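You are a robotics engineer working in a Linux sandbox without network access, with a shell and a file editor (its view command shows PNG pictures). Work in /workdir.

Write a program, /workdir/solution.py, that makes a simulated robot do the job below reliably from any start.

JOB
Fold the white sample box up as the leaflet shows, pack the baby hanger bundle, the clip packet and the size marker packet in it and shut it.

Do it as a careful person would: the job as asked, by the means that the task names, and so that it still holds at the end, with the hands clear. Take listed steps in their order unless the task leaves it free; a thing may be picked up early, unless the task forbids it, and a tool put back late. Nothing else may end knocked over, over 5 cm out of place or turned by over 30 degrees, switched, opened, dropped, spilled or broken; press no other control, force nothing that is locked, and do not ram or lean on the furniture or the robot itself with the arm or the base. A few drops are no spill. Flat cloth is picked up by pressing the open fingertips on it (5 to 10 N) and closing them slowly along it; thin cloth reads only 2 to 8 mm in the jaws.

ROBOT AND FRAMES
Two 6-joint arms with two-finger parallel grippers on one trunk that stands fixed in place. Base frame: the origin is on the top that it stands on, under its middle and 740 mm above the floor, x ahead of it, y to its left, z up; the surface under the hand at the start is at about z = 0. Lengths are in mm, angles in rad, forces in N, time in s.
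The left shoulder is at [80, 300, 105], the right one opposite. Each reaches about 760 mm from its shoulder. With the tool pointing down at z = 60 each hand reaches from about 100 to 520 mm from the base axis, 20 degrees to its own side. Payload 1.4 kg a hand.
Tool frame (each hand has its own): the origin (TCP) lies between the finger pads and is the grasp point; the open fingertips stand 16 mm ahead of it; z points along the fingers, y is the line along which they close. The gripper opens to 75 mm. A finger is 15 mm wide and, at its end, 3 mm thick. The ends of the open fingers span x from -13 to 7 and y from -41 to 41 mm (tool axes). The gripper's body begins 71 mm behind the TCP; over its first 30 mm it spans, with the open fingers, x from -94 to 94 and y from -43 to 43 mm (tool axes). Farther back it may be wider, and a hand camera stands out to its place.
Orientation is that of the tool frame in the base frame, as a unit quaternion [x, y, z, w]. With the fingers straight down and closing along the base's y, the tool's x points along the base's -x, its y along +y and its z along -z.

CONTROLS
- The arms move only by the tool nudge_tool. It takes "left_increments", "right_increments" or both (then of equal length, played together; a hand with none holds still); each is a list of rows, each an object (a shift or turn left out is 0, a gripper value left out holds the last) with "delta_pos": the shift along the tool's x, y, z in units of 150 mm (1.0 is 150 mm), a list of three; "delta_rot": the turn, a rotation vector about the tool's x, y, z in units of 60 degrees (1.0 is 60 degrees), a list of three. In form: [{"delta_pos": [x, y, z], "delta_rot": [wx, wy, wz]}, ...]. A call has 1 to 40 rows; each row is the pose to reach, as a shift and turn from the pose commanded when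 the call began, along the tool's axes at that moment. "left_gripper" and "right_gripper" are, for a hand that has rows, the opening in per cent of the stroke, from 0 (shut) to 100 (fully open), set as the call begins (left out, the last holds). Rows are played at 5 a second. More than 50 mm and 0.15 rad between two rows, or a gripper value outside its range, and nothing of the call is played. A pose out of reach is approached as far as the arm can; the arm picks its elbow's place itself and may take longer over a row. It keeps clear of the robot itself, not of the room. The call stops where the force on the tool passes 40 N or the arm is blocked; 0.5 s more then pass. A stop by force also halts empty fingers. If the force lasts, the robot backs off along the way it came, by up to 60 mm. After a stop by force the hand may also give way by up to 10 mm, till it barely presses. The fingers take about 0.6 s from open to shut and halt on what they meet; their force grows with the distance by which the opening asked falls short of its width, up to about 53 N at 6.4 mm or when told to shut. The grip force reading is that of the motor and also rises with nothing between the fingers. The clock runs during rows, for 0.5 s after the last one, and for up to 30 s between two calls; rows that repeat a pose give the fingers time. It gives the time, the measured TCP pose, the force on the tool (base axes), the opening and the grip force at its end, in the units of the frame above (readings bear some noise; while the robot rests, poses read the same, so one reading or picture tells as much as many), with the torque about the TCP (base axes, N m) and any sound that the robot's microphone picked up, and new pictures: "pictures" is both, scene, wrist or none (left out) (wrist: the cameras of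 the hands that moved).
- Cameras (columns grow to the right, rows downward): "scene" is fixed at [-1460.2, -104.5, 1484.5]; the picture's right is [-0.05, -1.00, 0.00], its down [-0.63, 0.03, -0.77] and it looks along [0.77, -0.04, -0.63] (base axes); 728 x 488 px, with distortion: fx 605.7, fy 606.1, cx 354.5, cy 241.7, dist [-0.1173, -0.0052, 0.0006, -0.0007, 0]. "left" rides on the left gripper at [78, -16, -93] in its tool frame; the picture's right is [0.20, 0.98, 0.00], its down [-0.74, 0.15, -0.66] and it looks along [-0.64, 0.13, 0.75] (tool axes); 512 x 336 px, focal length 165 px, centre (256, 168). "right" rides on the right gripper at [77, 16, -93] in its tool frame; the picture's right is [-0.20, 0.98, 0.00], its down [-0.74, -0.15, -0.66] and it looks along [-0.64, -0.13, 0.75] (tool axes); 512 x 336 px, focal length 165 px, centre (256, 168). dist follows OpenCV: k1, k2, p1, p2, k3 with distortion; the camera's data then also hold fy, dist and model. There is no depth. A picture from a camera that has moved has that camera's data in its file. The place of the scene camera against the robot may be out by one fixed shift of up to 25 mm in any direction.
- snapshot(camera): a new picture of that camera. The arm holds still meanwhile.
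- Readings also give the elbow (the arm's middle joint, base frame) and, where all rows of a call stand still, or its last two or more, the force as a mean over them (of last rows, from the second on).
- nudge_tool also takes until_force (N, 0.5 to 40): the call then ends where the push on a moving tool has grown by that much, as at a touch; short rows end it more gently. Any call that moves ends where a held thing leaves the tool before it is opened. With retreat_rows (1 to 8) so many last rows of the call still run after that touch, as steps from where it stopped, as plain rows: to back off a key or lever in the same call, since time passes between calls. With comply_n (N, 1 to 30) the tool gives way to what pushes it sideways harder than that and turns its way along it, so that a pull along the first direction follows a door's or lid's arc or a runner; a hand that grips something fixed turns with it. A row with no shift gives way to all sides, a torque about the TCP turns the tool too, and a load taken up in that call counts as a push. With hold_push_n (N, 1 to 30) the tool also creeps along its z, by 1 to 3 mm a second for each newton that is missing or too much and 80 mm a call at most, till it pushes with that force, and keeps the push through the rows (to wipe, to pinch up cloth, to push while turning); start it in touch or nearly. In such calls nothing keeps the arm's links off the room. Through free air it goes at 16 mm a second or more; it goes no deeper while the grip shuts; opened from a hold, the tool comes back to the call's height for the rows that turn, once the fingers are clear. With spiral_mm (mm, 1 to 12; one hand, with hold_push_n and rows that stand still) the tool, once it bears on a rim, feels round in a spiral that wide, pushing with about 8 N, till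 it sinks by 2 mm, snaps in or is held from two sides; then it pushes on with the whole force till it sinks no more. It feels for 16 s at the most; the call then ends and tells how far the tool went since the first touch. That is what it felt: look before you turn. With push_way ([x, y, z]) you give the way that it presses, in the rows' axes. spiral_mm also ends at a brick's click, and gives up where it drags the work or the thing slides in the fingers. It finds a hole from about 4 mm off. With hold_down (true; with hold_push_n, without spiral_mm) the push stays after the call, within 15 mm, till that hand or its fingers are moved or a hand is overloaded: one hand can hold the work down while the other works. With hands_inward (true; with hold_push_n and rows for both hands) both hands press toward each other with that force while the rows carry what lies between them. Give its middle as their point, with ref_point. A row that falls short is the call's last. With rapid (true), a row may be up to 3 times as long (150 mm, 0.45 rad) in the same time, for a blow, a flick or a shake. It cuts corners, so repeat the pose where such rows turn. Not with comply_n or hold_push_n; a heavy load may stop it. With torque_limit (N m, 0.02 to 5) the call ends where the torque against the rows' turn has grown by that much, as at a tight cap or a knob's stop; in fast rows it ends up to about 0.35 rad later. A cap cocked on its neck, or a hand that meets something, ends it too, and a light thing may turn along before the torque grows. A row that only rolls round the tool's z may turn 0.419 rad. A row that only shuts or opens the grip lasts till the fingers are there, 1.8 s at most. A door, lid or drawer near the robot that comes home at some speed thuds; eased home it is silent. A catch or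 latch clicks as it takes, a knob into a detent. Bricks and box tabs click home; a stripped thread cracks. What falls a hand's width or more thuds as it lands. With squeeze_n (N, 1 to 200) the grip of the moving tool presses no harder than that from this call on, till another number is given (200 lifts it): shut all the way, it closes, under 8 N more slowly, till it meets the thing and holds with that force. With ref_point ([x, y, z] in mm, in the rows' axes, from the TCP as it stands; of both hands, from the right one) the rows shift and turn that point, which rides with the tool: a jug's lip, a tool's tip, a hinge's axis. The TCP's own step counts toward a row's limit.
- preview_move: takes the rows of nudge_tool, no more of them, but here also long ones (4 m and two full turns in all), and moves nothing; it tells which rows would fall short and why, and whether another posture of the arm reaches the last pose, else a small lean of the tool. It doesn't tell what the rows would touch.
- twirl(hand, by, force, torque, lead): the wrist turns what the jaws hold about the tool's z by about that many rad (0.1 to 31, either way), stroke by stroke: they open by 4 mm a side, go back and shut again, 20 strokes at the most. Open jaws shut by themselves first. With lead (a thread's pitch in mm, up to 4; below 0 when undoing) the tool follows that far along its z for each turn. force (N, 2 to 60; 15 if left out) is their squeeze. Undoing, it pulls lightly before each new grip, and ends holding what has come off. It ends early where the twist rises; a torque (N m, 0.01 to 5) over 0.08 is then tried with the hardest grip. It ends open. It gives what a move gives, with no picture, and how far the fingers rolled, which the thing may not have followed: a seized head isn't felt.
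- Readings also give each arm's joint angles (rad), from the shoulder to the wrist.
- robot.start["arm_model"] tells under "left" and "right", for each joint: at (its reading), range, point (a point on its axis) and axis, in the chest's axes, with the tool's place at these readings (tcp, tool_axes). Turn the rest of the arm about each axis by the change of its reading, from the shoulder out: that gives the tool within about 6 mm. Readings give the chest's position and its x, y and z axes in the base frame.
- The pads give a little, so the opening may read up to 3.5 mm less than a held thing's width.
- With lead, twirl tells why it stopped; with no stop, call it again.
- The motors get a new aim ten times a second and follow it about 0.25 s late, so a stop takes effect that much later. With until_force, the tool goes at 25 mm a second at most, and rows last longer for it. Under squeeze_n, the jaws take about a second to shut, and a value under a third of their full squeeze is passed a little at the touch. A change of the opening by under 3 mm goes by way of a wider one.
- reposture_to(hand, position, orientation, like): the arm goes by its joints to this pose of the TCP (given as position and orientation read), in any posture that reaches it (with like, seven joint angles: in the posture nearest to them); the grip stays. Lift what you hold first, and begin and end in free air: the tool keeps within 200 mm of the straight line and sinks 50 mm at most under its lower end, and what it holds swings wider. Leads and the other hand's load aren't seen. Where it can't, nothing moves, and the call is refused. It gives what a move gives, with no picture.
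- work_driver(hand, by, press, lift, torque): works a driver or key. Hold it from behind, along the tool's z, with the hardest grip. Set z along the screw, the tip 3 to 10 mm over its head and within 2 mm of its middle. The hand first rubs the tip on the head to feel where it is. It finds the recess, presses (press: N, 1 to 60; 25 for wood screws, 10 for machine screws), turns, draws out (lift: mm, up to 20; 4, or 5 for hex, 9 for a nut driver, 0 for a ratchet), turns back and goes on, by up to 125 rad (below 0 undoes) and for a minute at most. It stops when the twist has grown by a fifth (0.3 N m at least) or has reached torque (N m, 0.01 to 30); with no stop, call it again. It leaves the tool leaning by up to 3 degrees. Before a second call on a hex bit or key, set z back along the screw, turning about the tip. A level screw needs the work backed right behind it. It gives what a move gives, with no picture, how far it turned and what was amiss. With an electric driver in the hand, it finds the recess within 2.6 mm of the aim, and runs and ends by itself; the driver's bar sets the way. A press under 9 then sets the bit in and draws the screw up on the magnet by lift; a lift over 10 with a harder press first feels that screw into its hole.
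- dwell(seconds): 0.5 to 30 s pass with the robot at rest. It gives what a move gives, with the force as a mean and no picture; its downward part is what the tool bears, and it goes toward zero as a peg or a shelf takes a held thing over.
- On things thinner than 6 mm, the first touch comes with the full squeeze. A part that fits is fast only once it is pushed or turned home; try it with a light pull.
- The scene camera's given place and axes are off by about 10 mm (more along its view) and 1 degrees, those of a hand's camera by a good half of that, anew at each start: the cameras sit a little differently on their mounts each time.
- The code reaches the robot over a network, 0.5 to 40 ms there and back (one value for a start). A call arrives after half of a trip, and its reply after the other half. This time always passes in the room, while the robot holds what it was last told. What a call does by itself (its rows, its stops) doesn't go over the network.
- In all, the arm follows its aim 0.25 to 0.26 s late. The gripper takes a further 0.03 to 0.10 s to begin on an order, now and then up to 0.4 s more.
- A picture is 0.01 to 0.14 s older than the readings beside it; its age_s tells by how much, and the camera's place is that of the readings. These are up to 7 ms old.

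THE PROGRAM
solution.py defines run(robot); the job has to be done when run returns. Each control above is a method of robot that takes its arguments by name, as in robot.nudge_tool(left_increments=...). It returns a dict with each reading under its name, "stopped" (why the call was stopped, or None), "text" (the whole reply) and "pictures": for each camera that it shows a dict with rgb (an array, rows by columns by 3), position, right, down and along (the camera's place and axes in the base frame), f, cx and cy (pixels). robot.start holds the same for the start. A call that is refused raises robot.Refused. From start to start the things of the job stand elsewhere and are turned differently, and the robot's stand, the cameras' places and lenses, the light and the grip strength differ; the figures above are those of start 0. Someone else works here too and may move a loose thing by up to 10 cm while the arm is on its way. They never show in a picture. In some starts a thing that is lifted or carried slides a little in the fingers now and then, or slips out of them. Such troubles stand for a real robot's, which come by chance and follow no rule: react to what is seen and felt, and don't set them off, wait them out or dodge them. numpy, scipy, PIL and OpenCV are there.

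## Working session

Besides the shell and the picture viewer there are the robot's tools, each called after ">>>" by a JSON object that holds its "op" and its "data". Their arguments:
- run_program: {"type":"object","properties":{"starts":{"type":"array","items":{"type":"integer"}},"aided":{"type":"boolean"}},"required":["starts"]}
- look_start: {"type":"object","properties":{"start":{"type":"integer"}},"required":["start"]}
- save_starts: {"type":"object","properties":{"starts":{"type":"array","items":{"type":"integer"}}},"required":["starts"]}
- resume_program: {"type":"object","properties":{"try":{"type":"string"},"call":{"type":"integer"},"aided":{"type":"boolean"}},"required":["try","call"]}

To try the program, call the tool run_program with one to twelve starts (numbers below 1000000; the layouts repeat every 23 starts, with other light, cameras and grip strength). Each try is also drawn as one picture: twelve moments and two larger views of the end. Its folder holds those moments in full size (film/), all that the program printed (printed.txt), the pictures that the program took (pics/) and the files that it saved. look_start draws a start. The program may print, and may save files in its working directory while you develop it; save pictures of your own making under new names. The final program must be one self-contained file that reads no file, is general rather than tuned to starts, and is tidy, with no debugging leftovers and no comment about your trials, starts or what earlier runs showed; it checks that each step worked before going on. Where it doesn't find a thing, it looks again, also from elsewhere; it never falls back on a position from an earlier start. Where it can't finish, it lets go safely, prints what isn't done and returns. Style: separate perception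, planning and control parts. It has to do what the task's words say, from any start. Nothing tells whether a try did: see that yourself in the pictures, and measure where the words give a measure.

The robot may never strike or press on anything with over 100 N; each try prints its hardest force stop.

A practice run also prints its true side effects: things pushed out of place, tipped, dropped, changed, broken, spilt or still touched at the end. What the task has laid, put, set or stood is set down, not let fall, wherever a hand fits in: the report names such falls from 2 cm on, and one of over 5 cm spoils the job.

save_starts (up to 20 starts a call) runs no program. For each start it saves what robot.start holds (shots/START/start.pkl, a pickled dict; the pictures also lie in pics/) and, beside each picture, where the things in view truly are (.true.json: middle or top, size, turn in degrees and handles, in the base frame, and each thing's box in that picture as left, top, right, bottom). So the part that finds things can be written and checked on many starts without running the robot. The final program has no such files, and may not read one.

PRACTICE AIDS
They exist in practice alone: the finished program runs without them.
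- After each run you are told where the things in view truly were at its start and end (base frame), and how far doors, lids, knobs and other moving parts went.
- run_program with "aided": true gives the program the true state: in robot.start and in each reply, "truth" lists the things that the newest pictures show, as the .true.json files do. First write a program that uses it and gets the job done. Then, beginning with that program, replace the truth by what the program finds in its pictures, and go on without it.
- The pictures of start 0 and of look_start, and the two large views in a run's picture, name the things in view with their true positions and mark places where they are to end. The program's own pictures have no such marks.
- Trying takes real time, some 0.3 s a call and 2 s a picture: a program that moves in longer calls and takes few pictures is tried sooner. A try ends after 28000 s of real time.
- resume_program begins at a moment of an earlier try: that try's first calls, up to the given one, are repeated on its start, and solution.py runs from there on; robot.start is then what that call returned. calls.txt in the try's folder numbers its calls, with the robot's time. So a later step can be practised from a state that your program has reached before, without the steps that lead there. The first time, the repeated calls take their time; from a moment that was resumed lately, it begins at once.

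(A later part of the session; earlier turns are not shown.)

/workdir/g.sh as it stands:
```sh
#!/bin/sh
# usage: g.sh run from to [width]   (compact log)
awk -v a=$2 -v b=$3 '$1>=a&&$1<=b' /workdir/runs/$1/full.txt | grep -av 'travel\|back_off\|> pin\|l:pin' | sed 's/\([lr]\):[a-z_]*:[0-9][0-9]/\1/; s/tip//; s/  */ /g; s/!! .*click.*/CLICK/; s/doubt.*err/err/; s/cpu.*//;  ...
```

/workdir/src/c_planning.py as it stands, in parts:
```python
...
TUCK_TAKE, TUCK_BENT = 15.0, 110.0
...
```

```bash
cd /workdir && grep -a -A6 "swing_lid 84" runs/070_start1/full.txt | head -8 | cut -c1-200; ./g.sh 070_start1 838 850 110; echo; ./g.sh 070_start2 882 895 110; echo; ./g.sh 070_start2 936 962 130; echo; ./g.sh 070_start19 913 935 150
```

```text
839 l50 [37 305 41] e[1 -1 3]1d F[0 7 0] g63.8 (540 -35 36) t=86
840 l50 [37 300 75] e[1 0 -5]1d F[-1 1 -4] g63.8 bw=2 l=4 t=88
841 l50 [36 279 124] e[0 -6 2]2d F[1 4 -4] g63.8 (540 -34 36) bw=9 l=9 t=94
842 l50 [35 254 171] e[-1 -10 11]3d F[1 5 -2] g63.7 bw=0 t=71
843 l50 [37 238 191] e[1 -1 -3]1d F[1 5 -2] g63.7 
844 l50 [37 206 218] e[2 -1 -6]1d F[0 8 -3] g63.7 
845 l50 [39 169 238] e[3 -1 -8]1d F[2 7 -2] g63.7 
846 l50 [38 131 246] e[2 0 -15]2d F[1 9 -3] g63.7 
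847 l50 [39 90 244] e[3 -1 -23]3d F[1 10 -3] g63.7 l=-0
848 l50 [41 86 250] e[5 -5 -17]2d F[1 7 -1] g63.7 
850 l63 [36 277 132] e[1 -1 -4]1d F[-1 -6 2] g63.7 

883 l50 [39 307 37] e[-1 1 0]1d F[1 6 -1] g63.9 t=86
884 l50 [39 299 78] e[-1 -1 -3]1d F[-2 3 -4] g64.3 bw=5 l=6
885 l50 [39 281 122] e[-1 -4 0]1d F[0 3 -4] g64.3 bw=12 l=13 t=91
886 l50 [36 255 168] e[-3 -9 8]3d F[0 6 -2] g64.0 bw=0 t=72
887 l50 [36 232 197] e[-3 -6 2]2d F[0 7 -3] g64.0 
888 l50 [35 204 216] e[-3 -2 -8]1d F[0 7 -3] g64.0 
889 l50 [33 166 238] e[-5 -4 -8]1d F[0 8 -3] g64.0 
890 l50 [33 129 243] e[-4 -2 -18]2d F[2 9 -4] g64.0 
891 l50 [31 86 245] e[-5 -4 -23]3d F[1 10 -4] g64.0 l=-0
892 l50 [31 86 245] e[-5 -4 -23]3d F[2 8 -2] g64.0 
894 l63 [41 276 132] e[1 -1 -5]1d F[0 -5 2] g64.0 t=70
895 l65 [40 348 138] e[-1 -4 1]1d F[-1 -4 1] g64.0 

937 l50 [34 307 47] e[0 0 0]0d F[-2 7 0] g64.2 t=82
938 l50 [34 296 91] e[0 -1 -3]0d F[-1 2 -4] g64.2 bw=12 l=6 t=76
939 l50 [34 273 145] e[0 -5 5]1d F[0 8 -2] g64.2 bw=20 l=12
940 l50 [33 251 181] e[0 -1 0]0d F[0 8 -3] g64.2 bw=26 l=15
941 l50 [32 218 214] e[-1 -1 -2]0d F[1 7 -2] g64.1 bw=34 l=16 t=79
942 l50 [32 177 243] e[-2 -3 1]0d F[0 8 -2] g64.1 bw=45 t=82
943 l50 [31 135 250] e[-3 -2 -10]1d F[1 7 -3] g64.1 bw=5 lbe=87 rbe=87
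944 l50 [30 89 252] e[-4 -2 -16]2d F[0 8 -3] g64.1 l=0
945 l50 [30 88 258] e[-4 -3 -10]1d F[1 9 -3] g64.1 
947 !! left hand out of reach, approached as far as the arm can: row 1 (row 1: the arm would meet the other arm; short by 4.0 mm a
948 l63 [30 97 251] e[0 0 0]0d F[0 3 -1] g64.1 
948 trying again, as a move fell short
952 read [952] agree 0.73/158 err(-0.6 -1.0 -0.1) wt77+13 iw102-13 bw5+18 t82-14 llw87-13 rlw88+6 
955 read [952, 955] agree 0.69/389 err(-0.4 -0.9 -0.1) wt77+13 iw102-13 bw5+19 t82-14 llw87-13 rlw88-9 
958 read [952, 955, 958] agree 0.65/567 err(-0.8 -0.4 -0.0) wt77+13 iw102-13 bw5+19 t82+30 llw87+24 rlw88+32 
961 read [952, 955, 958, 961] agree 0.63/707 err(-0.8 -0.2 -0.1) wt77+13 iw102-13 bw5+17 t82-11 llw87+29 rlw88+19 
961 BAD look err(-0.8 -0.2 -0.1) wt77+13 iw102-13 bw5+17 t82-11 llw87+29 rlw88+19
961 == 11 pack the things t1655
961 > rest left
962 > transfer right baby hanger bundle 
962 choice 0.1 (S(0, -12, 0), 0)

913 r60 [-39 -22 3] e[1 -1 0]1d F[-1 -1 17] g0.0 
913 > swing_lid 84.0
915 l50 [48 311 41] e[1 1 2]1d F[1 9 0] g63.8 t=99
916 l50 [48 304 77] e[1 0 -5]1d F[1 4 -3] g63.8 bw=4 l=6 t=97
917 l50 [49 286 124] e[2 -4 0]1d F[1 4 -2] g63.8 bw=12 l=13 t=100
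918 l50 [48 258 180] e[1 -10 18]4d F[0 7 -2] g63.7 bw=0
919 l50 [46 241 192] e[-2 -2 -4]0d F[0 7 -4] g63.7 
920 l50 [48 210 219] e[-1 -2 -6]0d F[0 8 -2] g63.7 
921 l50 [48 174 238] e[-1 -2 -10]1d F[0 9 -2] g63.7 
922 l50 [48 135 245] e[-2 -1 -18]2d F[0 11 -4] g63.7 
923 !! left hand out of reach, approached as far as the arm can: row 3 (row 3: the arm would meet the other arm; short by 5.0 mm and 0.017 rad)
924 l50 [49 97 232] e[0 0 0]0d F[0 5 -3] g63.7 l=-0
924 trying again, as a move fell short
928 read [928] agree 0.82/143 err(0.6 -1.6 0.5) wt85+5 iw95-5 bw0+33 t100-29 lbe84-3 
931 read [928, 931] agree 0.84/347 err(0.2 -1.2 0.5) wt85+5 iw95-5 bw0+23 t100-29 lbe84-3 
934 read [928, 931, 934] agree 0.79/492 err(-0.2 -0.8 0.5) wt85+5 iw95-5 bw0+23 t100-31 lbe84-4 rlw87+8 
```

```bash
cd /workdir; sed -n '1,142p;283,500p' src/c_planning.py
```

```text
# ======================================================================================
# Planning: clearance and free paths
# ======================================================================================

# Spheres (x, y, z, radius) round the gripper and round one finger, in tool axes.
BODY_SPHERES = np.array([(x, y, -88, 19) for x in (-76, -45, -14) for y in (-25, 25)]
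                        + [(x, y, -77, 7) for x in (-88, -66, -44, -22, 0) for y in (-37, 37)]
                        + [(-45, 0, -115, 35), (-45, 0, -145, 35), (30, 0, -108, 20), (58, 0, -104, 20)], float)
CAMERA_SPHERE = {'left': (80, -16, -100, 24), 'right': (80, 16, -100, 24)}
FINGER_SPHERES = np.array([(2, 3, -15, 4), (-16, 3, -15, 4), (-34, 3, -15, 4), (-2, 8, -40, 8), (-28, 8, -40, 8),
                           (-54, 8, -40, 8), (-5, 12, -60, 12), (-38, 12, -60, 12), (-72, 12, -60, 12)], float)
POLE_SPHERES = np.array([(0, 0, 10, 55), (0, 0, 60, 40)] + [(-0.3 * z, 0, z, 32) for z in range(100, 600, 40)], float)
BASE_RADIUS, SHOULDER_RADIUS = 42.0, 95.0
ARM_MARGIN = np.array([0, 0, 0, 20.0])
JOINT_LEVERS = np.array([400.0, 380.0, 330.0, 200.0, 160.0, 90.0])
# The middle four joints of postures with the hand drawn in: low, half up and high.
DRAWN_IN = np.radians([(-8, 110, 78, 0), (-25, 100, 80, 0), (-35, 85, 75, 0)])


def arm_spheres(hand, q, opening):
    """Centres and radii of spheres that cover an arm from its shoulder to near its fingertips."""
    points, axes, tool = chain(hand, q)
    fingers = FINGER_SPHERES + (0, opening / 2, 0, 0)
    on_tool = np.vstack([fingers, fingers * (1, -1, 1, 1), BODY_SPHERES, CAMERA_SPHERE[hand]])
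    centres = [on_tool[:, :3] @ np.swapaxes(tool[..., :3, :3], -1, -2) + tool[..., None, :3, 3]]
    radii = [on_tool[:, 3]]
    shoulder, elbow, pitch, wrist = (points[..., k, None, :] for k in range(1, 5))
    forearm = elbow + 0.057 * (pitch - elbow) - 0.231 * np.cross(axes[..., 2, None, :], pitch - elbow)
    motor = wrist + 66 * axes[..., 4, None, :]
    for start, end, shares, radius in ((wrist, motor, (0, 0.5, 1), 38), (motor, pitch, (0.5, 1), 38),
                                       (pitch, forearm, (0.2, 0.4, 0.6, 0.8, 1), 34),
                                       (elbow, shoulder, (0, 0.2, 0.4, 0.6, 0.8), 38)):
        shares = np.array(shares, float)[:, None]
        centres.append(start * (1 - shares) + end * shares)
        radii.append(np.full(len(shares), radius))
    return np.concatenate(centres, -2), np.concatenate(radii)


def segment_distance(points, start, end):
    way = end - start
    share = np.clip(((points - start) * way).sum(-1) / ((way * way).sum(-1) + 1e-9), 0, 1)
    return np.linalg.norm(points - start - share[..., None] * way, axis=-1)


def self_clearance(hand, q):
    """How far an arm stays outside the zones that the robot keeps free round its upper arm, its base and the trunk."""
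    points, _, tool = chain(hand, q)
    marks = np.array([(*CAMERA_SPHERE[hand][:3], 72, 92), (-94, 0, -88, 124, 135), (0, 0, -88, 104, 115),
                      (0, 40, 0, 80, 92), (0, -40, 0, 80, 92)], float)
    places = marks[:, :3] @ np.swapaxes(tool[..., :3, :3], -1, -2) + tool[..., None, :3, 3]
    to_arm = segment_distance(places, points[..., None, 1, :], points[..., None, 2, :]) - marks[:, 3]
    to_base = segment_distance(places, ARM_BASE[hand] - 150 * Z, ARM_BASE[hand]) - marks[:, 4]
    to_trunk = segment_distance(np.zeros(2), points[..., 2:4, :2], points[..., 3:5, :2]).min(-1) - 108
    wrist = points[..., 4, :] - ARM_BASE[hand]
    ahead = wrist[..., 0] * np.cos(q[..., 0]) + wrist[..., 1] * np.sin(q[..., 0]) - 60
    return np.min([to_arm.min(-1), to_base.min(-1), to_trunk, ahead, 3 * (156 - np.degrees(q[..., 2]))], 0)


def base_spheres(hand):
    return np.array([(*ARM_BASE[hand][:2], z, BASE_RADIUS) for z in (20, 60, 110)])


def standing_spheres(hand, q, opening):
    """Spheres round an arm that stands still; the robot also keeps the other arm away from between its fingers."""
    centres, radii = arm_spheres(hand, q, opening)
    return np.vstack([np.r_[tool_pose(hand, q)[:3, 3], 38.0], np.c_[centres, radii]])


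def sphere_distance(points, spheres):
    distances = cdist(points.reshape(-1, 3), spheres[:, :3])
    distances -= spheres[:, 3]
    return distances.min(-1).reshape(points.shape[:-1])


def leaflet_distance(points, leaflet):
    if leaflet is None:
        return np.full(points.shape[:-1], 1e3)
    x, y, z = np.moveaxis((points - leaflet[:3, 3]) @ leaflet[:3, :3], -1, 0)
    face = z * sind(LEAFLET_LEAN) - (y + LEAFLET_DEPTH / 2) * cosd(LEAFLET_LEAN)
    return beyond(np.stack([np.abs(x) - LEAFLET_WIDTH / 2, np.maximum(face, y - LEAFLET_DEPTH / 2),
                            z - LEAFLET_HEIGHT], -1))


def box_distance(points, box, touched=()):
    nearest = np.full(points.shape[:-1], 1e3)
    for (name, panel), frame in zip(PANELS.items(), [] if box is None else box.frames()):
        if name not in touched:
            nearest = np.minimum(nearest, panel.distance(frame, points))
    return nearest


class World:
    """What is known of the things on the table and of the arms."""

    def __init__(self):
        self.box = self.leaflet = None
        self.items = {}
        self.errors = dict.fromkeys(HANDS, USUAL_ERRORS)
        self.bodies = {}

    def distance(self, hand, points, box, touched=(), alone=False):
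        """How far points of an arm are from the table, the leaflet, the box and the rest of the robot; if alone,
        only the shoulder of the other arm counts."""
        other = other_hand(hand)
        body = np.r_[ARM_BASE[other] + 45 * Z, SHOULDER_RADIUS] if alone else self.bodies[other] + ARM_MARGIN
        robot = np.vstack([POLE_SPHERES, base_spheres(other), body])
        return np.min([points[..., 2], sphere_distance(points, robot), leaflet_distance(points, self.leaflet),
                       box_distance(points, box, touched)], 0)

    def clearance(self, hand, q, opening, box, touched=(), alone=False):
        centres, radii = arm_spheres(hand, q, opening)
        return (self.distance(hand, centres, box, touched, alone) - radii).min(-1)

    def room(self, hand, q, opening, load=()):
        """The clearance for travel, which also counts the fingertips and the points of a load (tool axes)."""
        tool = tool_pose(hand, q)
        points = np.array([FINGERTIP + (0, side * (opening / 2 + 1.5), 0) for side in (-1, 0, 1)] + list(load))
        points = points @ np.swapaxes(tool[..., :3, :3], -1, -2) + tool[..., None, :3, 3]
        tips = np.minimum(self.distance(hand, points, self.box) - 5, points[..., 2] - ITEM_HEIGHT).min(-1)
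        if len(load):
            own = np.concatenate([segment_distance(points, *np.moveaxis(chain(hand, q)[0][..., None, 1:3, :], -2, 0)),
                                  sphere_distance(points, base_spheres(hand)) + 40], -1)
            tips = np.minimum(tips, own.min(-1) - 40)
        return np.min([tips, self.clearance(hand, q, opening, self.box), self_clearance(hand, q)], 0)

    def screens(self, hand=None, body=None):
        """Spheres round the parts of the robot that may stand in a picture; a hand's camera knows its own gripper."""
        bodies = self.bodies | ({hand: (self.bodies[hand] if body is None else body)[-10:]} if hand else {})
        return np.vstack([POLE_SPHERES, *map(base_spheres, HANDS), *bodies.values()])

    def item_points(self, name, place=None):
        return apply(self.items[name] if place is None else place, outline_points(ITEMS[name].shape))

    def ground_room(self, points, without=()):
        """How far points (in rows) stay from the leaflet, the trunk and the things on the table."""
        room = np.minimum(leaflet_distance(points, self.leaflet), sphere_distance(points, POLE_SPHERES[:2]))
        for name in set(self.items) - set(without):
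            room = np.minimum(room, sphere_distance(points, np.insert(self.item_points(name), 3, 4.0, 1)))
        return room.min(-1)

def tip_measures(view, postures, box):
    """How the place of the fingertips on the box, at some postures, depends on its place and the hand's errors."""
    rows = []
    for q in postures:
        errors = view.imagined(q, None).error_screws(np.eye(4)) * (np.arange(18) // 6 != 1)[:, None]
        motions = np.vstack([-frame_screws(box.place)[[3, 4, 2]], errors])
        rows.append((np.cross(motions[:, :3], apply(tool_pose(view.hand, q), FINGERTIP)) + motions[:, 3:]).T)
    return np.vstack(rows)


# ======================================================================================
# Planning: choosing among ways to do an action
# ======================================================================================

POOR = 6.0


class Key(NamedTuple):
    """A pose that an action passes, the box at that time, the panels it may touch and its push (force, point)."""
    tool: np.ndarray
    opening: float
    box: Box
    touched: tuple = ()
    push: tuple = (np.zeros(3), FINGERTIP)


class Choice:
    """The options for one action of a hand; keys(option) gives the poses that it passes."""

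    def __init__(self, hand, options, keys, dislike=lambda option: 0.0):
        self.hand, self.options = hand, list(options)
        table = [keys(option) for option in self.options]
        self.keys = table[0]
        self.tools = np.array([[key.tool for key in row] for row in table])
        self.pushes = np.array([[key.push for key in row] for row in table])
        self.dislikes = np.array([dislike(option) for option in self.options])

    def key_costs(self, world, motion=np.eye(4), alone=False):
        """For each option and key: a cost for being near to joint limits and to obstacles, with all moved."""
        postures = joints_for(self.hand, inverse(base_error(self.hand, world.errors[self.hand])) @ motion @ self.tools)
        costs = np.where(joint_margin(postures) < -3, 1000.0, 0.0)
        for k, key in enumerate(self.keys):
            open_options = np.flatnonzero(costs[:, :k + 1].max(1) < 1000)
            q, (forces, points) = postures[open_options, k], np.moveaxis(self.pushes[open_options, k], 1, 0)
            commands = (q - joint_errors(self.hand, q, world.errors[self.hand])
                        + joint_give(self.hand, q, forces @ motion[:3, :3].T, points))
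            clearance = world.clearance(self.hand, q, key.opening, key.box.moved(motion @ key.box.place), key.touched, alone)
            own = self_clearance(self.hand, np.array([commands, q])).min(0)
            shares = np.array([(joint_margin(commands) - 1) / 12, clearance / 16, own / 20])
            costs[open_options, k] = (np.maximum(0, 1 - shares) ** 2 + 4 * (shares < 0)).sum(0)
        return costs

    def best(self, world, motion=np.eye(4), alone=False, shunned=()):
        costs = self.key_costs(world, motion, alone).sum(1) + self.dislikes
        if shunned:
            costs += [1.5 * shunned.count(repr(option)) for option in self.options]
        return costs.min(), self.options[costs.argmin()]


def work_place(along, across, yaw):
    """A place in the strip of table that runs out from the trunk, past the right arm."""
    return turn(Z, -43) @ flat_pose(along, across, yaw + 43)


def base_room(points):
    """How far the raised ones among some points of the box stay from the right arm's base."""
    return np.min(sphere_distance(points, base_spheres('right')), where=points[:, 2] > 12, initial=1e3)


def box_room(world, box, place, without=()):
    points = apply(place, outline_points(box.shape(), 20.0))
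    return min(world.ground_room(points, without), base_room(points))


def lifting_cost(world, box, name):
    """How hard it is to lift a side where the box lies."""
    swept = np.vstack([apply(box.place, outline_points(box.folded({name: angle}).shape())) for angle in (20, 45, 70, 100, 130)])
    return stroke_choice(box, name).best(world)[0] + max(0.0, 20 - base_room(swept))


def choose_place(world, box, wanted, actions, without=()):
    """Where the box should lie for some actions: where it lies if that will do, else near the wanted place."""
    choices = actions(box.moved(wanted))

    def cost(place):
        motion, room = place @ inverse(wanted), box_room(world, box, place, without)
        return sum(choice.best(world, motion, alone=True)[0] for choice in choices) + max(0.0, 25 - room) / 5

    steps = [shift(x=20), shift(x=-20), shift(y=25), shift(y=-25), turn(Z, 7), turn(Z, -7)]
    best, least = wanted, cost(wanted)
    for _ in range(6):
        if least < 1.0:
            break
        costs = [cost(best @ step) + 0.3 for step in steps]
        if min(costs) >= least:
            break
        best, least = best @ steps[np.argmin(costs)], min(costs) - 0.3
    return box.place if cost(box.place) < least + 1.0 else best


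def box_route(world, box, goal, without=()):
    """Places along which the box can slide to a goal without meeting anything, bent aside if need be."""
    start, routes = box.place, []
    turning = wrap(yaw_of(goal) - yaw_of(start))
    shares = np.linspace(0, 1, int(max(gap(start, goal)[0] / 50, abs(turning) / 12)) + 3)
    enough = min(12.0, box_room(world, box, start, without), box_room(world, box, goal, without))
    for change in [turning] + [turning - 360 * np.sign(turning)] * int(abs(turning) > 120):
        for bend in (0, -20, 20, -40, 40, -60, 60):
            middles = (start[:3, 3] + shares[:, None] * (goal - start)[:3, 3]
                       + np.minimum(1, 2 * np.sin(np.pi * shares))[:, None] * work_place(0, bend, 0)[:3, 3])
            route = [flat_pose(*middle[:2], yaw_of(start) + change * share) for middle, share in zip(middles, shares)]
            room = min(box_room(world, box, place, without) for place in route)
            routes.append((max(0.0, enough - room) + abs(bend) / 20 + abs(change) / 100, route))
    return min(routes, key=lambda each: each[0])[1][1:]


# ======================================================================================
# Planning: how the hand meets the box
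# ======================================================================================

PALM = np.array([-90.0, 0.0, -71.0])
PRESS = 20.0
LEANS = (-30, -15, 0, 15, 30)
GRIP_PLACES = ({name: (-55, -28, 0, 28, 55) for name in SIDES + ('tuck',)} | {name: (-22, 0, 22) for name in WINGS}
               | {name: (-30, -15, 0, 15, 30) for name in FRONT})


class Style(NamedTuple):
    """How the jaws stand across a crease: how far along it, leaning along it, and which finger is the inner one."""
    along: float
    lean: float
    flip: int

    def tool(self, frame, y, z, tilt=0.0, opening=0.0):
        """The tool with its inner fingertip at (y, z) of a crease frame, tilted inward."""
        return (frame @ shift(self.along, y, z) @ turn(X, tilt) @ shift(y=opening / 2) @ turn(Y, self.lean)
                @ turn(Z, 180 * self.flip) @ DOWN @ shift(*-FINGERTIP))

    def stroking(self, crease, tilt, opening, y=-3.0):
        """The tool with its inner fingertip on the card beside a crease."""
        return self.tool(crease, y, CARD / 2, tilt, opening)

    def holding(self, crease, angle, radius, lead=0.0):
        """The tool in line with a panel, its fingertips at a distance from the crease."""
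        return self.tool(crease @ turn(X, angle - 90), -CARD / 2, radius, lead, CARD)

    def inner(self, opening):
        return FINGERTIP + (0, (1 if self.flip else -1) * opening / 2, 0)

    def outer(self, opening):
        return self.inner(-opening)

    def pressing(self, force, opening):
        return -force * Z, self.inner(opening)

    def dislike(self):
        return 0.01 * abs(self.lean) + 0.002 * abs(self.along)


def styles(name, leans=LEANS):
    return [Style(*each) for each in itertools.product(GRIP_PLACES[name], leans, (0, 1))]


def reaching(hand, point, pitch, roll=0.0):
    """The tool with its fingertips at a point, pitched outward from the arm's base."""
    bearing = np.degrees(np.arctan2(*(point - ARM_BASE[hand])[1::-1]))
    return shift(*point) @ turn(Z, bearing) @ turn(Y, -pitch) @ turn(Z, roll) @ DOWN @ shift(*-FINGERTIP)


def unrolled(box, name):
    """The box as it is once a fingertip presses by a panel's crease: the narrow wall top then lies flat."""
    if name != 'inner wall':
        return box
    return box.folded({'wall top': 0.0, name: box.angles['wall top'] + box.angles[name]})


def stroke_choice(box, name):
    """One fingertip presses beside the crease, the other takes the panel's edge, and the hand rolls inward."""
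    crease, length = box.crease(name), PANELS[name].length
    touched = FRONT if name in FRONT else (name,)
    return Choice('right', styles(name, (-10, 0, 10) if name in FRONT else LEANS), lambda style: [
        Key(style.stroking(crease, -3, 70), 70, box, touched, style.pressing(PRESS, 70)),
        *[Key(style.stroking(crease, tilt, length, y), length, box, touched, style.pressing(PRESS, length))
          for tilt, y in ((12, -3), (32, 0), (60, 0))],
        Key(style.holding(crease, 90, length + 15), 50, box, touched)], Style.dislike)


SIDE_OVER, SIDE_GRIP = 147.0, 30.0


def side_choice(box, name):
    crease = box.crease(name)
    return Choice('right', styles(name), lambda style: [
        Key(style.holding(crease, 72, 80), 44, box, (name,)), Key(style.holding(crease, 72, SIDE_GRIP), 44, box, (name,)),
        Key(style.holding(crease, SIDE_OVER, SIDE_GRIP, 4), 3, box.folded({name: SIDE_OVER}), (name,))], Style.dislike)


WING_OVER, WING_GRIP, WING_TILT = 162.0, 34.0, 46.0
WING_OPENING = (WING_GRIP * sind(WING_OVER) - 1.5 * cosd(WING_OVER) - 1.5) / sind(WING_TILT) - 3


def wing_pressed(style, crease):
    """The inner fingertip stands on the lid, and the outer one holds the wing nearly flat above it."""
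    y, z = apply(turn(X, WING_OVER), (0, WING_GRIP, -1.5))[1:]
    return style.tool(crease, y - WING_OPENING * cosd(WING_TILT), z - WING_OPENING * sind(WING_TILT), WING_TILT, WING_OPENING)


def wing_choice(box, name):
    crease = box.crease(name)
    return Choice('right', styles(name), lambda style: [
        Key(style.holding(crease, 72, 72), 44, box, (name,)), Key(style.holding(crease, 72, WING_GRIP), 44, box, (name,)),
        Key(wing_pressed(style, crease), WING_OPENING, box, (name,))], Style.dislike)


EAR_OVER = 150.0


class EarWay(NamedTuple):
```

```bash
cd /workdir && cat src/d_control.py
```

```text
# ======================================================================================
# Control
# ======================================================================================

FRICTION_BAND = np.radians([0.35, 0.9, 0.95, 0.85, 0.75, 0.75])
MOST_TRIM = np.radians(1.5)
ROW_SHIFT, ROW_TURN, ROW_GIVE, ROWS_A_SECOND, ROWS_A_CALL = 45.0, 8.0, 20.0, 5, 40
WRIST_LAG = 0.085
FULL_SQUEEZE = 200


class Stopped(Failure):
    """The robot ended a move at a jolt, or because something slid out from between the fingers."""


class Rig:
    """The link to the robot: it sends rows, and keeps the readings of both arms."""

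    def __init__(self, robot, world):
        self.robot, self.world, self.clicks = robot, world, 0
        self.arms = {hand: Arm(self, hand) for hand in HANDS}
        self.wait(0.5)
        self.restart()

    def take(self, reply):
        for hand, arm in self.arms.items():
            arm.update(reply)
            self.world.bodies[hand] = standing_spheres(hand, arm.joints, arm.opening)
        self.clicks += sum(line.count('click') for line in reply['text'].splitlines() if 'heard' in line)
        if reply['stopped']:
            self.restart()
        return reply

    def restart(self):
        for arm in self.arms.values():
            arm.restart()

    def wait(self, seconds):
        self.take(self.robot.dwell(seconds=seconds))

    def view(self, camera):
        """A picture, taken once the soft arm has come to rest."""
        self.wait(0.5)
        picture = self.robot.snapshot(camera=camera)['pictures'][camera]
        if camera not in HANDS:
            return View(picture, self.world.screens())
        arm = self.arms[camera]
        return View(picture, self.world.screens(camera), camera, arm.read, arm.opening)

    def nudge(self, rows, **options):
        """Play commanded poses, a list for each hand that moves."""
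        for hand, poses in rows.items():
            steps = inverse(self.arms[hand].command) @ np.array(poses)
            turns = np.degrees(rotation_vector(steps[:, :3, :3])) / 60
            options[f'{hand}_increments'] = [{'delta_pos': (step[:3, 3] / 150).tolist(), 'delta_rot': turned.tolist()}
                                             for step, turned in zip(steps, turns)]
        try:
            reply = self.robot.nudge_tool(**options)
        except self.robot.Refused as refusal:
            raise Failure(f'a move was refused: {refusal}')
        for hand, poses in rows.items():
            self.arms[hand].command = poses[-1]
        return self.take(reply)

    def send(self, rows, **options):
        """Play any number of rows. A stop, or a row that falls short by much, is a Failure."""
        count = max(map(len, rows.values()))
        rows = {hand: poses + poses[-1:] * (count - len(poses)) for hand, poses in rows.items()}
        for first in range(0, count, ROWS_A_CALL):
            reply = self.nudge({hand: poses[first:first + ROWS_A_CALL] for hand, poses in rows.items()}, **options)
            if reply['stopped']:
                raise Stopped(f'a move was {reply["stopped"]}')
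            for distance, angle in re.findall(r'short by ([\d.]+) mm and ([\d.]+) rad', reply['text']):
                if float(distance) > 3 or float(angle) > 0.07:
                    self.recover_commands(rows)
                    raise Failure('a move fell short')

    def recover_commands(self, hands):
        """After a row that fell short the commanded pose is unknown; any stop makes it the measured one."""
        for way in (-1, 1, -1, 1):
            if self.nudge({hand: [self.arms[hand].command @ shift(z=12 * way)] for hand in hands}, until_force=0.5)['stopped']:
                break
        self.restart()


class Arm:
    """One arm, commanded in true poses: the errors of its readings, its friction and its give are made up for."""

    def __init__(self, rig, hand):
        self.rig, self.hand, self.trim = rig, hand, np.zeros(6)
        self.read = self.opening = self.force = self.moment = None
        self.goal = self.lead = self.give = self.command = None

    def update(self, reply):
        hand = self.hand
        rotation = Rotation.from_quat(reply[f'{hand}_orientation']).as_matrix()
        self.read = joints_for(hand, pose(rotation, reply[f'{hand}_position']))
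        self.opening = reply[f'{hand}_grip_width']
        self.force, self.moment = np.array(reply[f'{hand}_ft_force']), np.array(reply[f'{hand}_moment'])

    def restart(self):
        """Take it that the arm is commanded to where it stands."""
        self.goal, self.lead, self.give = self.joints, np.zeros(6), np.zeros(6)
        self.command = tool_pose(self.hand, self.read)

    @property
    def errors(self):
        return self.rig.world.errors[self.hand]

    @property
    def joints(self):
        return self.read + joint_errors(self.hand, self.read, self.errors)

    @property
    def tool(self):
        return base_error(self.hand, self.errors) @ tool_pose(self.hand, self.joints)

    @property
    def aim(self):
        return base_error(self.hand, self.errors) @ tool_pose(self.hand, self.goal)

    @property
    def pushing(self):
        return self.give.any()

    def postures(self, poses):
        postures = joints_for(self.hand, inverse(base_error(self.hand, self.errors)) @ np.asarray(poses))
        if np.isnan(postures).any():
            raise Failure(f'the {self.hand} hand cannot reach where it is needed')
        return postures

    def line(self, poses, speed=120.0, spin=35.0):
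        """Joint angles, one set a row, along straight lines through the poses; the sluggish wrist is sent ahead."""
        rows, last = [], self.aim
        for target in np.reshape(poses, (-1, 4, 4)):
            distance, angle = gap(last, target)
            count = max(1, int(np.ceil(ROWS_A_SECOND * max(distance / speed, angle / spin) - 1e-6)))
            rows += [between(last, target, (k + 1) / count) for k in range(count)]
            last = target
        path = self.postures(rows)
        path[:-1, 3:] += WRIST_LAG * ROWS_A_SECOND * np.diff(path[:, 3:], axis=0)
        return path

    def commands(self, path, push=None):
        """Commanded poses for a joint path. Push, a force and the point of the tool that exerts it, changes by steps."""
        rows, path = [], list(path)
        while path:
            q = path.pop(0)
            wanted = np.zeros(6) if push is None else joint_give(self.hand, q, *push)
            change = gap(*tool_pose(self.hand, q + np.array([self.give, wanted])))[0]
            self.give = wanted if change <= ROW_GIVE else self.give + (wanted - self.give) * ROW_GIVE / change
            if change > ROW_GIVE and not path:
                path = [q]
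            self.goal, self.lead = q, np.clip(self.lead + 3 * (q - self.goal), -FRICTION_BAND, FRICTION_BAND)
            reading = q - joint_errors(self.hand, q, self.errors) + self.trim + self.lead + self.give
            target = tool_pose(self.hand, np.clip(reading, JOINT_LOW + 0.015, JOINT_HIGH - 0.015))
            last = rows[-1] if rows else self.command
            distance, angle = gap(last, target)
            count = int(max(distance / ROW_SHIFT, angle / ROW_TURN)) + 1
            rows += [between(last, target, (i + 1) / count) for i in range(count)]
        return rows

    def play(self, path, opening=None, squeeze=None, push=None, hold=0):
        """Run along a joint path and stand for hold more rows; the jaws move as it begins."""
        rows, options = self.commands(path, push), {}
        if opening is not None:
            options[f'{self.hand}_gripper'] = float(np.clip(100 * opening / STROKE, 0, 100))
        if options or squeeze:
            options['squeeze_n'] = squeeze or FULL_SQUEEZE
        self.rig.send({self.hand: rows + rows[-1:] * hold}, **options)

    def move(self, poses, speed=120.0, spin=35.0, **options):
        self.play(self.line(poses, speed, spin), **options)

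    def stay(self, **options):
        self.play([self.goal], **options)

    def travel(self, goal, opening=None, load=()):
        """Go through free air to a pose or a posture, and note for the next moves how far off the arm comes to rest."""
        goal = self.postures(goal) if goal.ndim == 2 else goal
        for _ in range(2):
            widest = max(self.opening, opening or 0)
            self.play(free_path(self.rig.world, self.hand, self.goal, goal, widest, load), opening, hold=1)
            if gap(self.tool, self.aim)[0] < 22:
                break
            self.rig.recover_commands([self.hand])
        else:
            raise Failure(f'the {self.hand} hand does not get to where it is sent')
        self.trim = np.clip(self.trim + 0.7 * (self.goal - self.joints), -MOST_TRIM, MOST_TRIM)

    def land(self, target, way):
        """Set the fingertips down gently. They stay where they first touch, so a miss along a way is made good in the air."""
        offset = np.zeros(3)
        for attempt in range(3):
            if attempt:
                self.move([shift(z=12) @ self.aim, shift(*offset + 9 * Z) @ target], speed=60)
            self.move([shift(*offset + height * Z) @ target for height in (5, 1, -3)], speed=40)
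            miss = (apply(self.tool, FINGERTIP) - apply(target, FINGERTIP)) @ way
            if abs(miss) < 2.2:
                break
            offset -= 0.8 * miss * way

    def lacking(self, target, point, ways):
        """The added force, along some ways, that should bring a point of the tool to where a pose has it."""
        ways, miss = np.array(ways), apply(target, point) - apply(self.tool, point)
        return ways.T @ np.linalg.solve(ways @ compliance(self.hand, self.joints, point) @ ways.T, ways @ miss)

    def follow(self, target, force, limit, point=FINGERTIP, ways=(X, Y, Z), **options):
        """Move to a pose against a load. Gives the force that would have made the point of the tool arrive."""
        self.move(target, push=(force, point), **options)
        force = force + self.lacking(target, point, ways)
        return force * min(1.0, limit / max(np.linalg.norm(force), 1e-6))
```

```bash
cd /workdir && sed -n '646,686p;811,838p' src/c_planning.py; cat v/h.py; grep -n "variant" -B6 -A6 exp/dev.py; for s in 2 3 19; do grep -a "other arm" runs/070_start$s/full.txt | cut -c1-150; done
```

```text
def wall_tool(style, box, name, radius=34.0):
    return style.holding(box.crease(name), max(box.angles[name], 72.0), radius)


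def wall_choice(box, name, later):
    """The hand takes a wall and follows it through later states of the box."""
    touched = (name,)
    return Choice('right', styles(name, (-45, *LEANS, 45)), lambda style: [
        Key(wall_tool(style, box, name, 78), 36, box, touched),
        *[Key(wall_tool(style, each, name, radius), 24, each, touched) for each in [box] + later for radius in (34, 70)]],
        Style.dislike)


def plan_carry(world, box, route):
    """The wall, the style and the part of a route through which one grip can slide the box."""
    plans = []
    for name in SIDES:
        if box.angles[name] > 45:
            choice = wall_choice(box, name, [box.moved(place) for place in route])
            costs = np.maximum.accumulate(choice.key_costs(world), 1)[:, 4::2] + choice.dislikes[:, None]
            costs += 3.0 * np.arange(len(route))[::-1] ** 0.5
            option, last = np.unravel_index(costs.argmin(), costs.shape)
            plans.append((costs.min(), name, choice.options[option], route[:last + 1]))
    if not plans or min(plans)[0] >= 1000:
        raise Failure('no wall of the box can be gripped')
    return min(plans)[1:]


# ======================================================================================
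# Planning: shutting the lid
# ======================================================================================

# How far the lid swings when it is first raised, where it then rests, and how far it has swung when the right hand
# takes it over from the left, while the tuck is bent, and when the tuck is inside.
SWING_RAISED, SWING_REST = 84.0, 30.0
SWING_OVER, SWING_BEND, SWING_BENT, SWING_IN = 140.0, 151.0, 155.0, 168.0
TUCK_TAKE, TUCK_BENT = 15.0, 110.0
INWARD = (2.0, 3.0)

def press_choice(box):
    inside, shut = (box.folded({'tuck': 90.0}).swung(swing) for swing in (SWING_IN, 180))
    return Choice('right', [Style(*each) for each in itertools.product((0, 30), LEANS, (0, 1))], lambda style: [
        Key(lid_pressed(style, inside, 25), LID_OPENING, inside),
        Key(lid_pressed(style, shut), LID_OPENING, shut, (), (-14 * Z, FINGERTIP))], Style.dislike)


def tuck_inside(box):
    """Whether the edge of the tuck is behind the front wall and below its top."""
    y, z = apply(inverse(box.place) @ box.panel('tuck'), (0, PANELS['tuck'].length, 0))[1:]
    return y > -93 and z < 60 and box.swing > SWING_BENT


def closing_choices(box):
    return [stop_choice(box), lid_choice(box, SWING_OVER), takeover_choice(box), astride_choice(box),
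            tuck_choice(box), press_choice(box)]


# ======================================================================================
# Planning: the things to pack
# ======================================================================================

PACKED = {'baby hanger bundle': [flat_pose(0, 21, 0)],
          'clip packet': [flat_pose(56, -27, yaw) for yaw in (90, -90)],
          'size marker packet': [flat_pose(-56, -27, yaw) for yaw in (90, -90)]}
HOVER = 80.0


import os;os.chdir('/workdir/v');import sys;sys.path.insert(0,'/workdir/v');sys.path.insert(0,'/workdir')
from solution import *
import solution as S;print=S._print
def CK(folder,n=None):
    folder=folder if '/' in folder else '/workdir/runs/'+folder
    f=sorted(glob.glob(folder+'/ck/*'));f=[x for x in f if n is None or int(x[-8:-4])<=n][-1]
    ck=pickle.load(open(f,'rb'));w=World();set_state(w,ck['world']);D.th=ck['th'];D.G=ck['G']
    for h,a in ck['arms'].items(): w.bodies[h]=standing_spheres(h,a['read']+joint_errors(h,a['read'],w.errors[h]),a['opening'])
    return w,ck
def why(c,w,n=3):
    q=joints_for(c.hand,c.tools);m=joint_margin(q);K=c.key_costs(w)
    for i in np.argsort(K.sum(1)+c.dislikes-1e-3*m.min(1))[:n]:
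        print(c.options[i],'cost',K[i],'margin',m[i].round());k=m[i].argmin();print('    q',np.degrees(q[i,k]).round(),'clear',[int(w.clearance(c.hand,q[i,k],key.opening,key.box,key.touched)) for k,key in enumerate(c.keys) if m[i,k]>-80],'own',self_clearance(c.hand,q[i]).round())
def overlay(v,w,boxes,scale=2,names=None):
    im=cv2.resize(v.rgb[...,::-1].copy(),None,fx=scale,fy=scale,interpolation=cv2.INTER_CUBIC);C=v.camera(w.errors)
    for b,col in zip(boxes,((0,0,255),(0,255,0),(255,0,0))):
        e=Edges(v,C,b.frames(),w.leaflet)
        for p,o in zip(e.pixels,e.outline): cv2.circle(im,tuple(((p+.5)*scale).astype(int)),2 if o else 1,col,-1)
    cv2.putText(im,str(v.n),(5,20),0,.7,(0,255,255),2);return im
def sheet(ims,name='/workdir/v/o.png',cols=2):
    ims=ims+[np.zeros_like(ims[0])]*(-len(ims)%cols);cv2.imwrite(name,np.vstack([np.hstack(ims[i:i+cols]) for i in range(0,len(ims),cols)]))
105-    @patch(Hands,_n)
106-    def _(old,s,*a,**k):
107-        checkpoint(old.__name__);say(' >',old.__name__,*[x if isinstance(x,(str,int,float)) else UV(x) if getattr(x,'shape',0)==(4,4) else getattr(x,'hand','') for x in a]);return old(s,*a,**k)
108-@patch(Hands,'raise_lid')
109-def _(old,s):
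110-    global TUCK_TAKE,INWARD
111:    D.k=getattr(D,'k',-1)+1;TUCK_TAKE,INWARD=[(15,(2,3)),(11,(3,4.5)),(15,(1,2)),(10,(4.5,5.5)),(15,(2,3))][D.k%5];say('   variant',TUCK_TAKE,INWARD);old(s)
112-def checkpoint(tag):
113-    j=D.job;os.makedirs('ck',exist_ok=True)
114-    pickle.dump(dict(n=D.n,step=D.step,tag=tag,world=state(j.world),th=D.th,clicks=j.rig.clicks,G=D.G,home=D.home,surveyed=[v.n for v in j.eyes.surveyed],arms={h:{k:v for k,v in vars(a).items() if k!='rig'} for h,a in j.rig.arms.items()}),open(f'ck/{D.n:04d}.pkl','wb'))
115-def load_view(folder,n):
116-    r=pickle.load(open(f'{folder}/views/{n:04d}.pkl','rb'));v=View(r['picture']|{'rgb':cv2.imdecode(r['picture']['rgb'],1)},r['screens'],r['camera'] if r['camera'] in HANDS else None,r['joints'],r['opening']);v.n=n;return v
117-def set_state(w,st): w.box=st['box'] and Box(*st['box']);w.leaflet=st['leaflet'];w.items=dict(st['items']);w.errors=dict(st['errors'])
947   !! left hand out of reach, approached as far as the arm can: row 1 (row 1: the arm would meet the other arm; short by 4.0 mm and 0.0 rad)
1004   !! left hand out of reach, approached as far as the arm can: row 1 (row 1: the arm would meet the other arm; short by 12.0 mm and 0.017 rad)
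1056   !! left hand out of reach, approached as far as the arm can: row 1 (row 1: the arm would meet the other arm; short by 26.0 mm and 0.035 rad)
1057   !! left hand out of reach, approached as far as the arm can: row 1 (row 1: the arm would meet the other arm; short by 10.0 mm and 0.0 rad)
1071   !! left hand out of reach, approached as far as the arm can: row 1 (row 1: the arm would meet the other arm; short by 16.0 mm and 0.122 rad)
1072   !! left hand out of reach, approached as far as the arm can: row 1 (row 1: the arm would meet the other arm; short by 12.0 mm and 0.0 rad)
1087   !! left hand out of reach, approached as far as the arm can: row 1 (row 1: the arm would meet the other arm; short by 12.0 mm and 0.105 rad)
1088   !! left hand out of reach, approached as far as the arm can: row 1 (row 1: the arm would meet the other arm; short by 12.0 mm and 0.0 rad)
1235   !! right hand out of reach, approached as far as the arm can: row 10 (row 10: the arm would meet the other arm; short by 13.0 mm and 0.07 rad)
923   !! left hand out of reach, approached as far as the arm can: row 3 (row 3: the arm would meet the other arm; short by 5.0 mm and 0.017 rad)
```

```bash
cd /workdir && n=$(grep -an "== 12" runs/070_start16/full.txt | cut -d: -f2 | awk '{print $1}'); ./g.sh 070_start16 $n 1118 130 | grep -av "> slide\|choice"
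```

```text
1023 check size marker packet (548 -97 -61) err(3.2 0.5 0.2)
1023 == 12 shut the lid t1856
1023 > rest left
1027 r35 [-112 1 37] e[0 2 1]0d F[1 1 2] g35.7 
1028 r86 [-113 -1 36] e[1 0 1]0d F[1 1 5] g2.3 (540 -35 29) wt=83 iw=96
1029 r37 [-112 1 37] e[0 -2 1]0d F[0 -4 2] g2.3 (456 16 20) bw=7
1030 r39 [-111 1 36] e[0 -1 1]0d F[2 -3 0] g28.0 
1031 r40 [-110 2 89] e[1 -1 2]1d F[0 -1 -2] g28.0 
1033 read [1033] agree 0.80/104 err(0.1 -0.2 -0.2) wt83+6 iw96-6 bw7+4 l10-10 t69-6 rlw90+3 
1033 BAD look err(0.1 -0.2 -0.2) wt83+6 iw96-6 bw7+4 l10-10 t69-6 rlw90+3
1033 > push_lid
1037 r74 [58 -98 21] e[-2 -1 -3]1d F[2 -6 1] g0.0 
1037 > swing_lid 134.0
1039 l50 [44 293 37] e[-1 2 -2]1d F[-1 3 2] g0.0 l=12
1040 l50 [44 280 76] e[-2 0 -2]0d F[1 1 -4] g0.0 l=18
1041 l50 [43 260 108] e[-3 -1 -5]1d F[0 1 -3] g0.0 (455 17 20) l=23
1042 l50 [43 234 146] e[-3 -2 2]1d F[-2 5 -1] g0.0 l=31
1043 l50 [42 204 161] e[-3 -2 -7]1d F[-2 6 -2] g0.0 l=37
1044 l50 [42 170 178] e[-3 -1 -10]1d F[-2 6 -1] g0.0 bw=38 l=40
1045 l50 [41 129 194] e[-4 -5 -6]1d F[-2 7 -2] g0.0 bw=51
1046 l50 [41 92 197] e[-4 -2 -8]1d F[-2 8 -2] g0.0 rbe=88
1047 l50 [41 64 195] e[-4 -1 -7]1d F[-2 9 -2] g0.0 
1048 l50 [41 39 194] e[-4 1 -1]1d F[-4 10 -2] g0.0 rbe=89
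1049 l50 [41 13 190] e[-3 1 8]1d F[-1 9 -2] g0.0 bw=85 l=38
1050 l50 [40 -10 171] e[-4 0 6]2d F[-4 11 -1] g0.0 bw=90 l=42
1051 l50 [40 -11 171] e[-4 -1 5]1d F[-1 10 0] g0.0 
1052 r76 [61 -135 63] e[2 -2 4]1d F[-3 6 -1] g0.0 
1054 read [1054] agree 0.90/36 err(3.0 -1.2 0.1) wt83+6 iw96-6 l43+4 t69-6 rlw90+3 rbe89-3 
1057 read [1054, 1057] agree 0.89/235 err(-0.3 -2.0 -0.1) wt83+6 iw96-6 rlw90+3 rbe90-5 
1057 > straddle_hinge
1059 r84 [-53 -9 160] e[-2 3 -5]1d F[1 1 3] g0.0 l=45 lbe=90
1060 l86 [41 13 194] e[-3 -8 -16]1d F[1 -8 1] g0.0 
1061 r88 [-52 -34 123] e[-2 3 -8]2d F[1 2 4] g0.0 l=63
1063 l92 [8 76 77] e[-2 2 -5]1d F[-2 10 -2] g57.8 
1064 l92 [12 59 87] e[2 -4 10]1d F[0 3 0] g57.8 
1065 l92 [11 63 80] e[1 0 8]1d F[1 0 4] g57.8 
1066 r93 [-48 -17 167] e[1 -1 1]1d F[-1 0 -3] g0.0 (456 16 20) l=58
1067 l00 [11 67 76] e[1 -1 3]1d F[3 -6 9] g57.9 
1068 l00 [11 67 76] e[1 -1 3]1d F[2 -3 8] g57.9 
1070 read [1070] agree 0.71/130 err(-0.6 2.8 0.5) wt83+6 iw96-7 lbe90-6 rlw90+3 rbe90-5 
1073 read [1070, 1073] agree 0.75/348 err(-0.7 0.0 0.3) wt83+6 iw96-7 lbe90-6 rlw90+3 rbe90-5 
1073 > tuck_in 
1075 r12 [-1 -63 138] e[0 -3 1]1d F[2 -6 3] g50.1 t=72
1076 r12 [0 -62 137] e[0 -2 0]1d F[3 -5 4] g50.1 l=59
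1077 r12 [0 -62 130] e[0 -4 1]1d F[0 0 3] g50.1 l=60 t=81
1078 r12 [0 -59 128] e[0 -1 -1]1d F[-1 -1 3] g50.1 t=85
1079 r12 [-1 -56 121] e[0 -1 0]1d F[1 -1 3] g50.1 l=62 t=95
1080 r12 [-1 -55 121] e[0 0 0]1d F[0 -2 3] g50.1 
1081 r12 [-1 -52 115] e[0 -1 0]1d F[1 0 2] g50.1 l=64 t=105
1082 r12 [-1 -51 115] e[0 -1 0]1d F[1 -2 3] g50.1 
1083 r12 [0 -48 109] e[1 -2 0]0d F[3 -5 3] g50.1 l=66 t=111
1084 r12 [0 -48 109] e[0 -2 -1]0d F[1 -7 3] g50.1 
1085 r12 [-1 -49 92] e[0 2 2]1d F[1 -2 3] g50.2 l=72 t=117
1086 r12 [0 -49 91] e[0 2 1]1d F[1 -1 2] g50.2 
1087 l00 [10 67 74] e[1 -1 13]1d F[4 -4 10] g57.6 
1088 l00 [10 68 74] e[1 -1 12]1d F[3 -3 11] g57.5 
1089 r12 [0 -52 78] e[0 3 1]1d F[0 -2 3] g50.5 l=78
1090 r12 [0 -53 76] e[0 2 -1]1d F[0 -2 4] g50.5 l=79 t=115
1091 l00 [10 68 73] e[1 0 17]1d F[4 -3 13] g57.8 
1092 l00 [10 68 73] e[1 0 17]2d F[1 2 14] g57.8 
1093 r16 [2 -99 105] e[4 0 3]1d F[-3 5 -2] g50.1 (457 15 21) l=76 t=98
1095 read [1095] agree 0.85/84 err(-0.0 -1.6 -1.0) wt83+6 iw96-7 l76+7 t98-17 lbe90-6 rlw90+3 rbe90-5 
1098 read [1095, 1098] agree 0.96/157 err(-0.9 -1.7 -1.0) wt83+6 iw96-7 lbe90-6 rlw90+3 rbe90-5 
1101 read [1095, 1098, 1101] agree 0.88/357 err(-0.5 -1.5 -1.1) wt83+6 iw96-7 lbe90-6 rlw90+3 rbe90-5 
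1101 > press_lid
1103 r24 [-2 -66 98] e[-1 1 -3]1d F[1 -1 3] g37.4 l=77
1104 l26 [9 99 81] e[-3 3 -24]3d F[1 -6 -1] g57.9 
1105 r28 [-1 -68 62] e[0 2 0]0d F[-4 5 4] g36.7 bw=88 l=92 t=88
1106 r29 [-1 -68 60] e[0 2 -1]1d F[-4 5 12] g36.8 
1108 r31 [-1 -69 62] e[0 2 1]1d F[-3 4 2] g37.0 
1109 r32 [0 -70 116] e[2 1 -1]1d F[0 1 -2] g36.8 
1111 read [1111] agree 0.92/94 err(-2.7 -3.0 -0.9) wt83+6 iw96-7 bw88-3 l92+4 lbe90-5 rlw90+3 rbe90-4 
1114 read [1111, 1114] agree 0.88/280 err(0.2 -3.2 -0.9) wt83+6 iw96-7 lbe90-5 rlw90+3 rbe90-4 
1116 > rest left
1117 > rest right
1118 END {'ls': 89, 'lfe': 90, 'lbe': 90, 'fw': 90, 'wt': 83, 'iw': 96, 'bw': 88, 'llw': 90, 'l': 92, 'rs': 89, 'rfe': 90, 'rbe': 
1118 sim 2013 real 2473 
```

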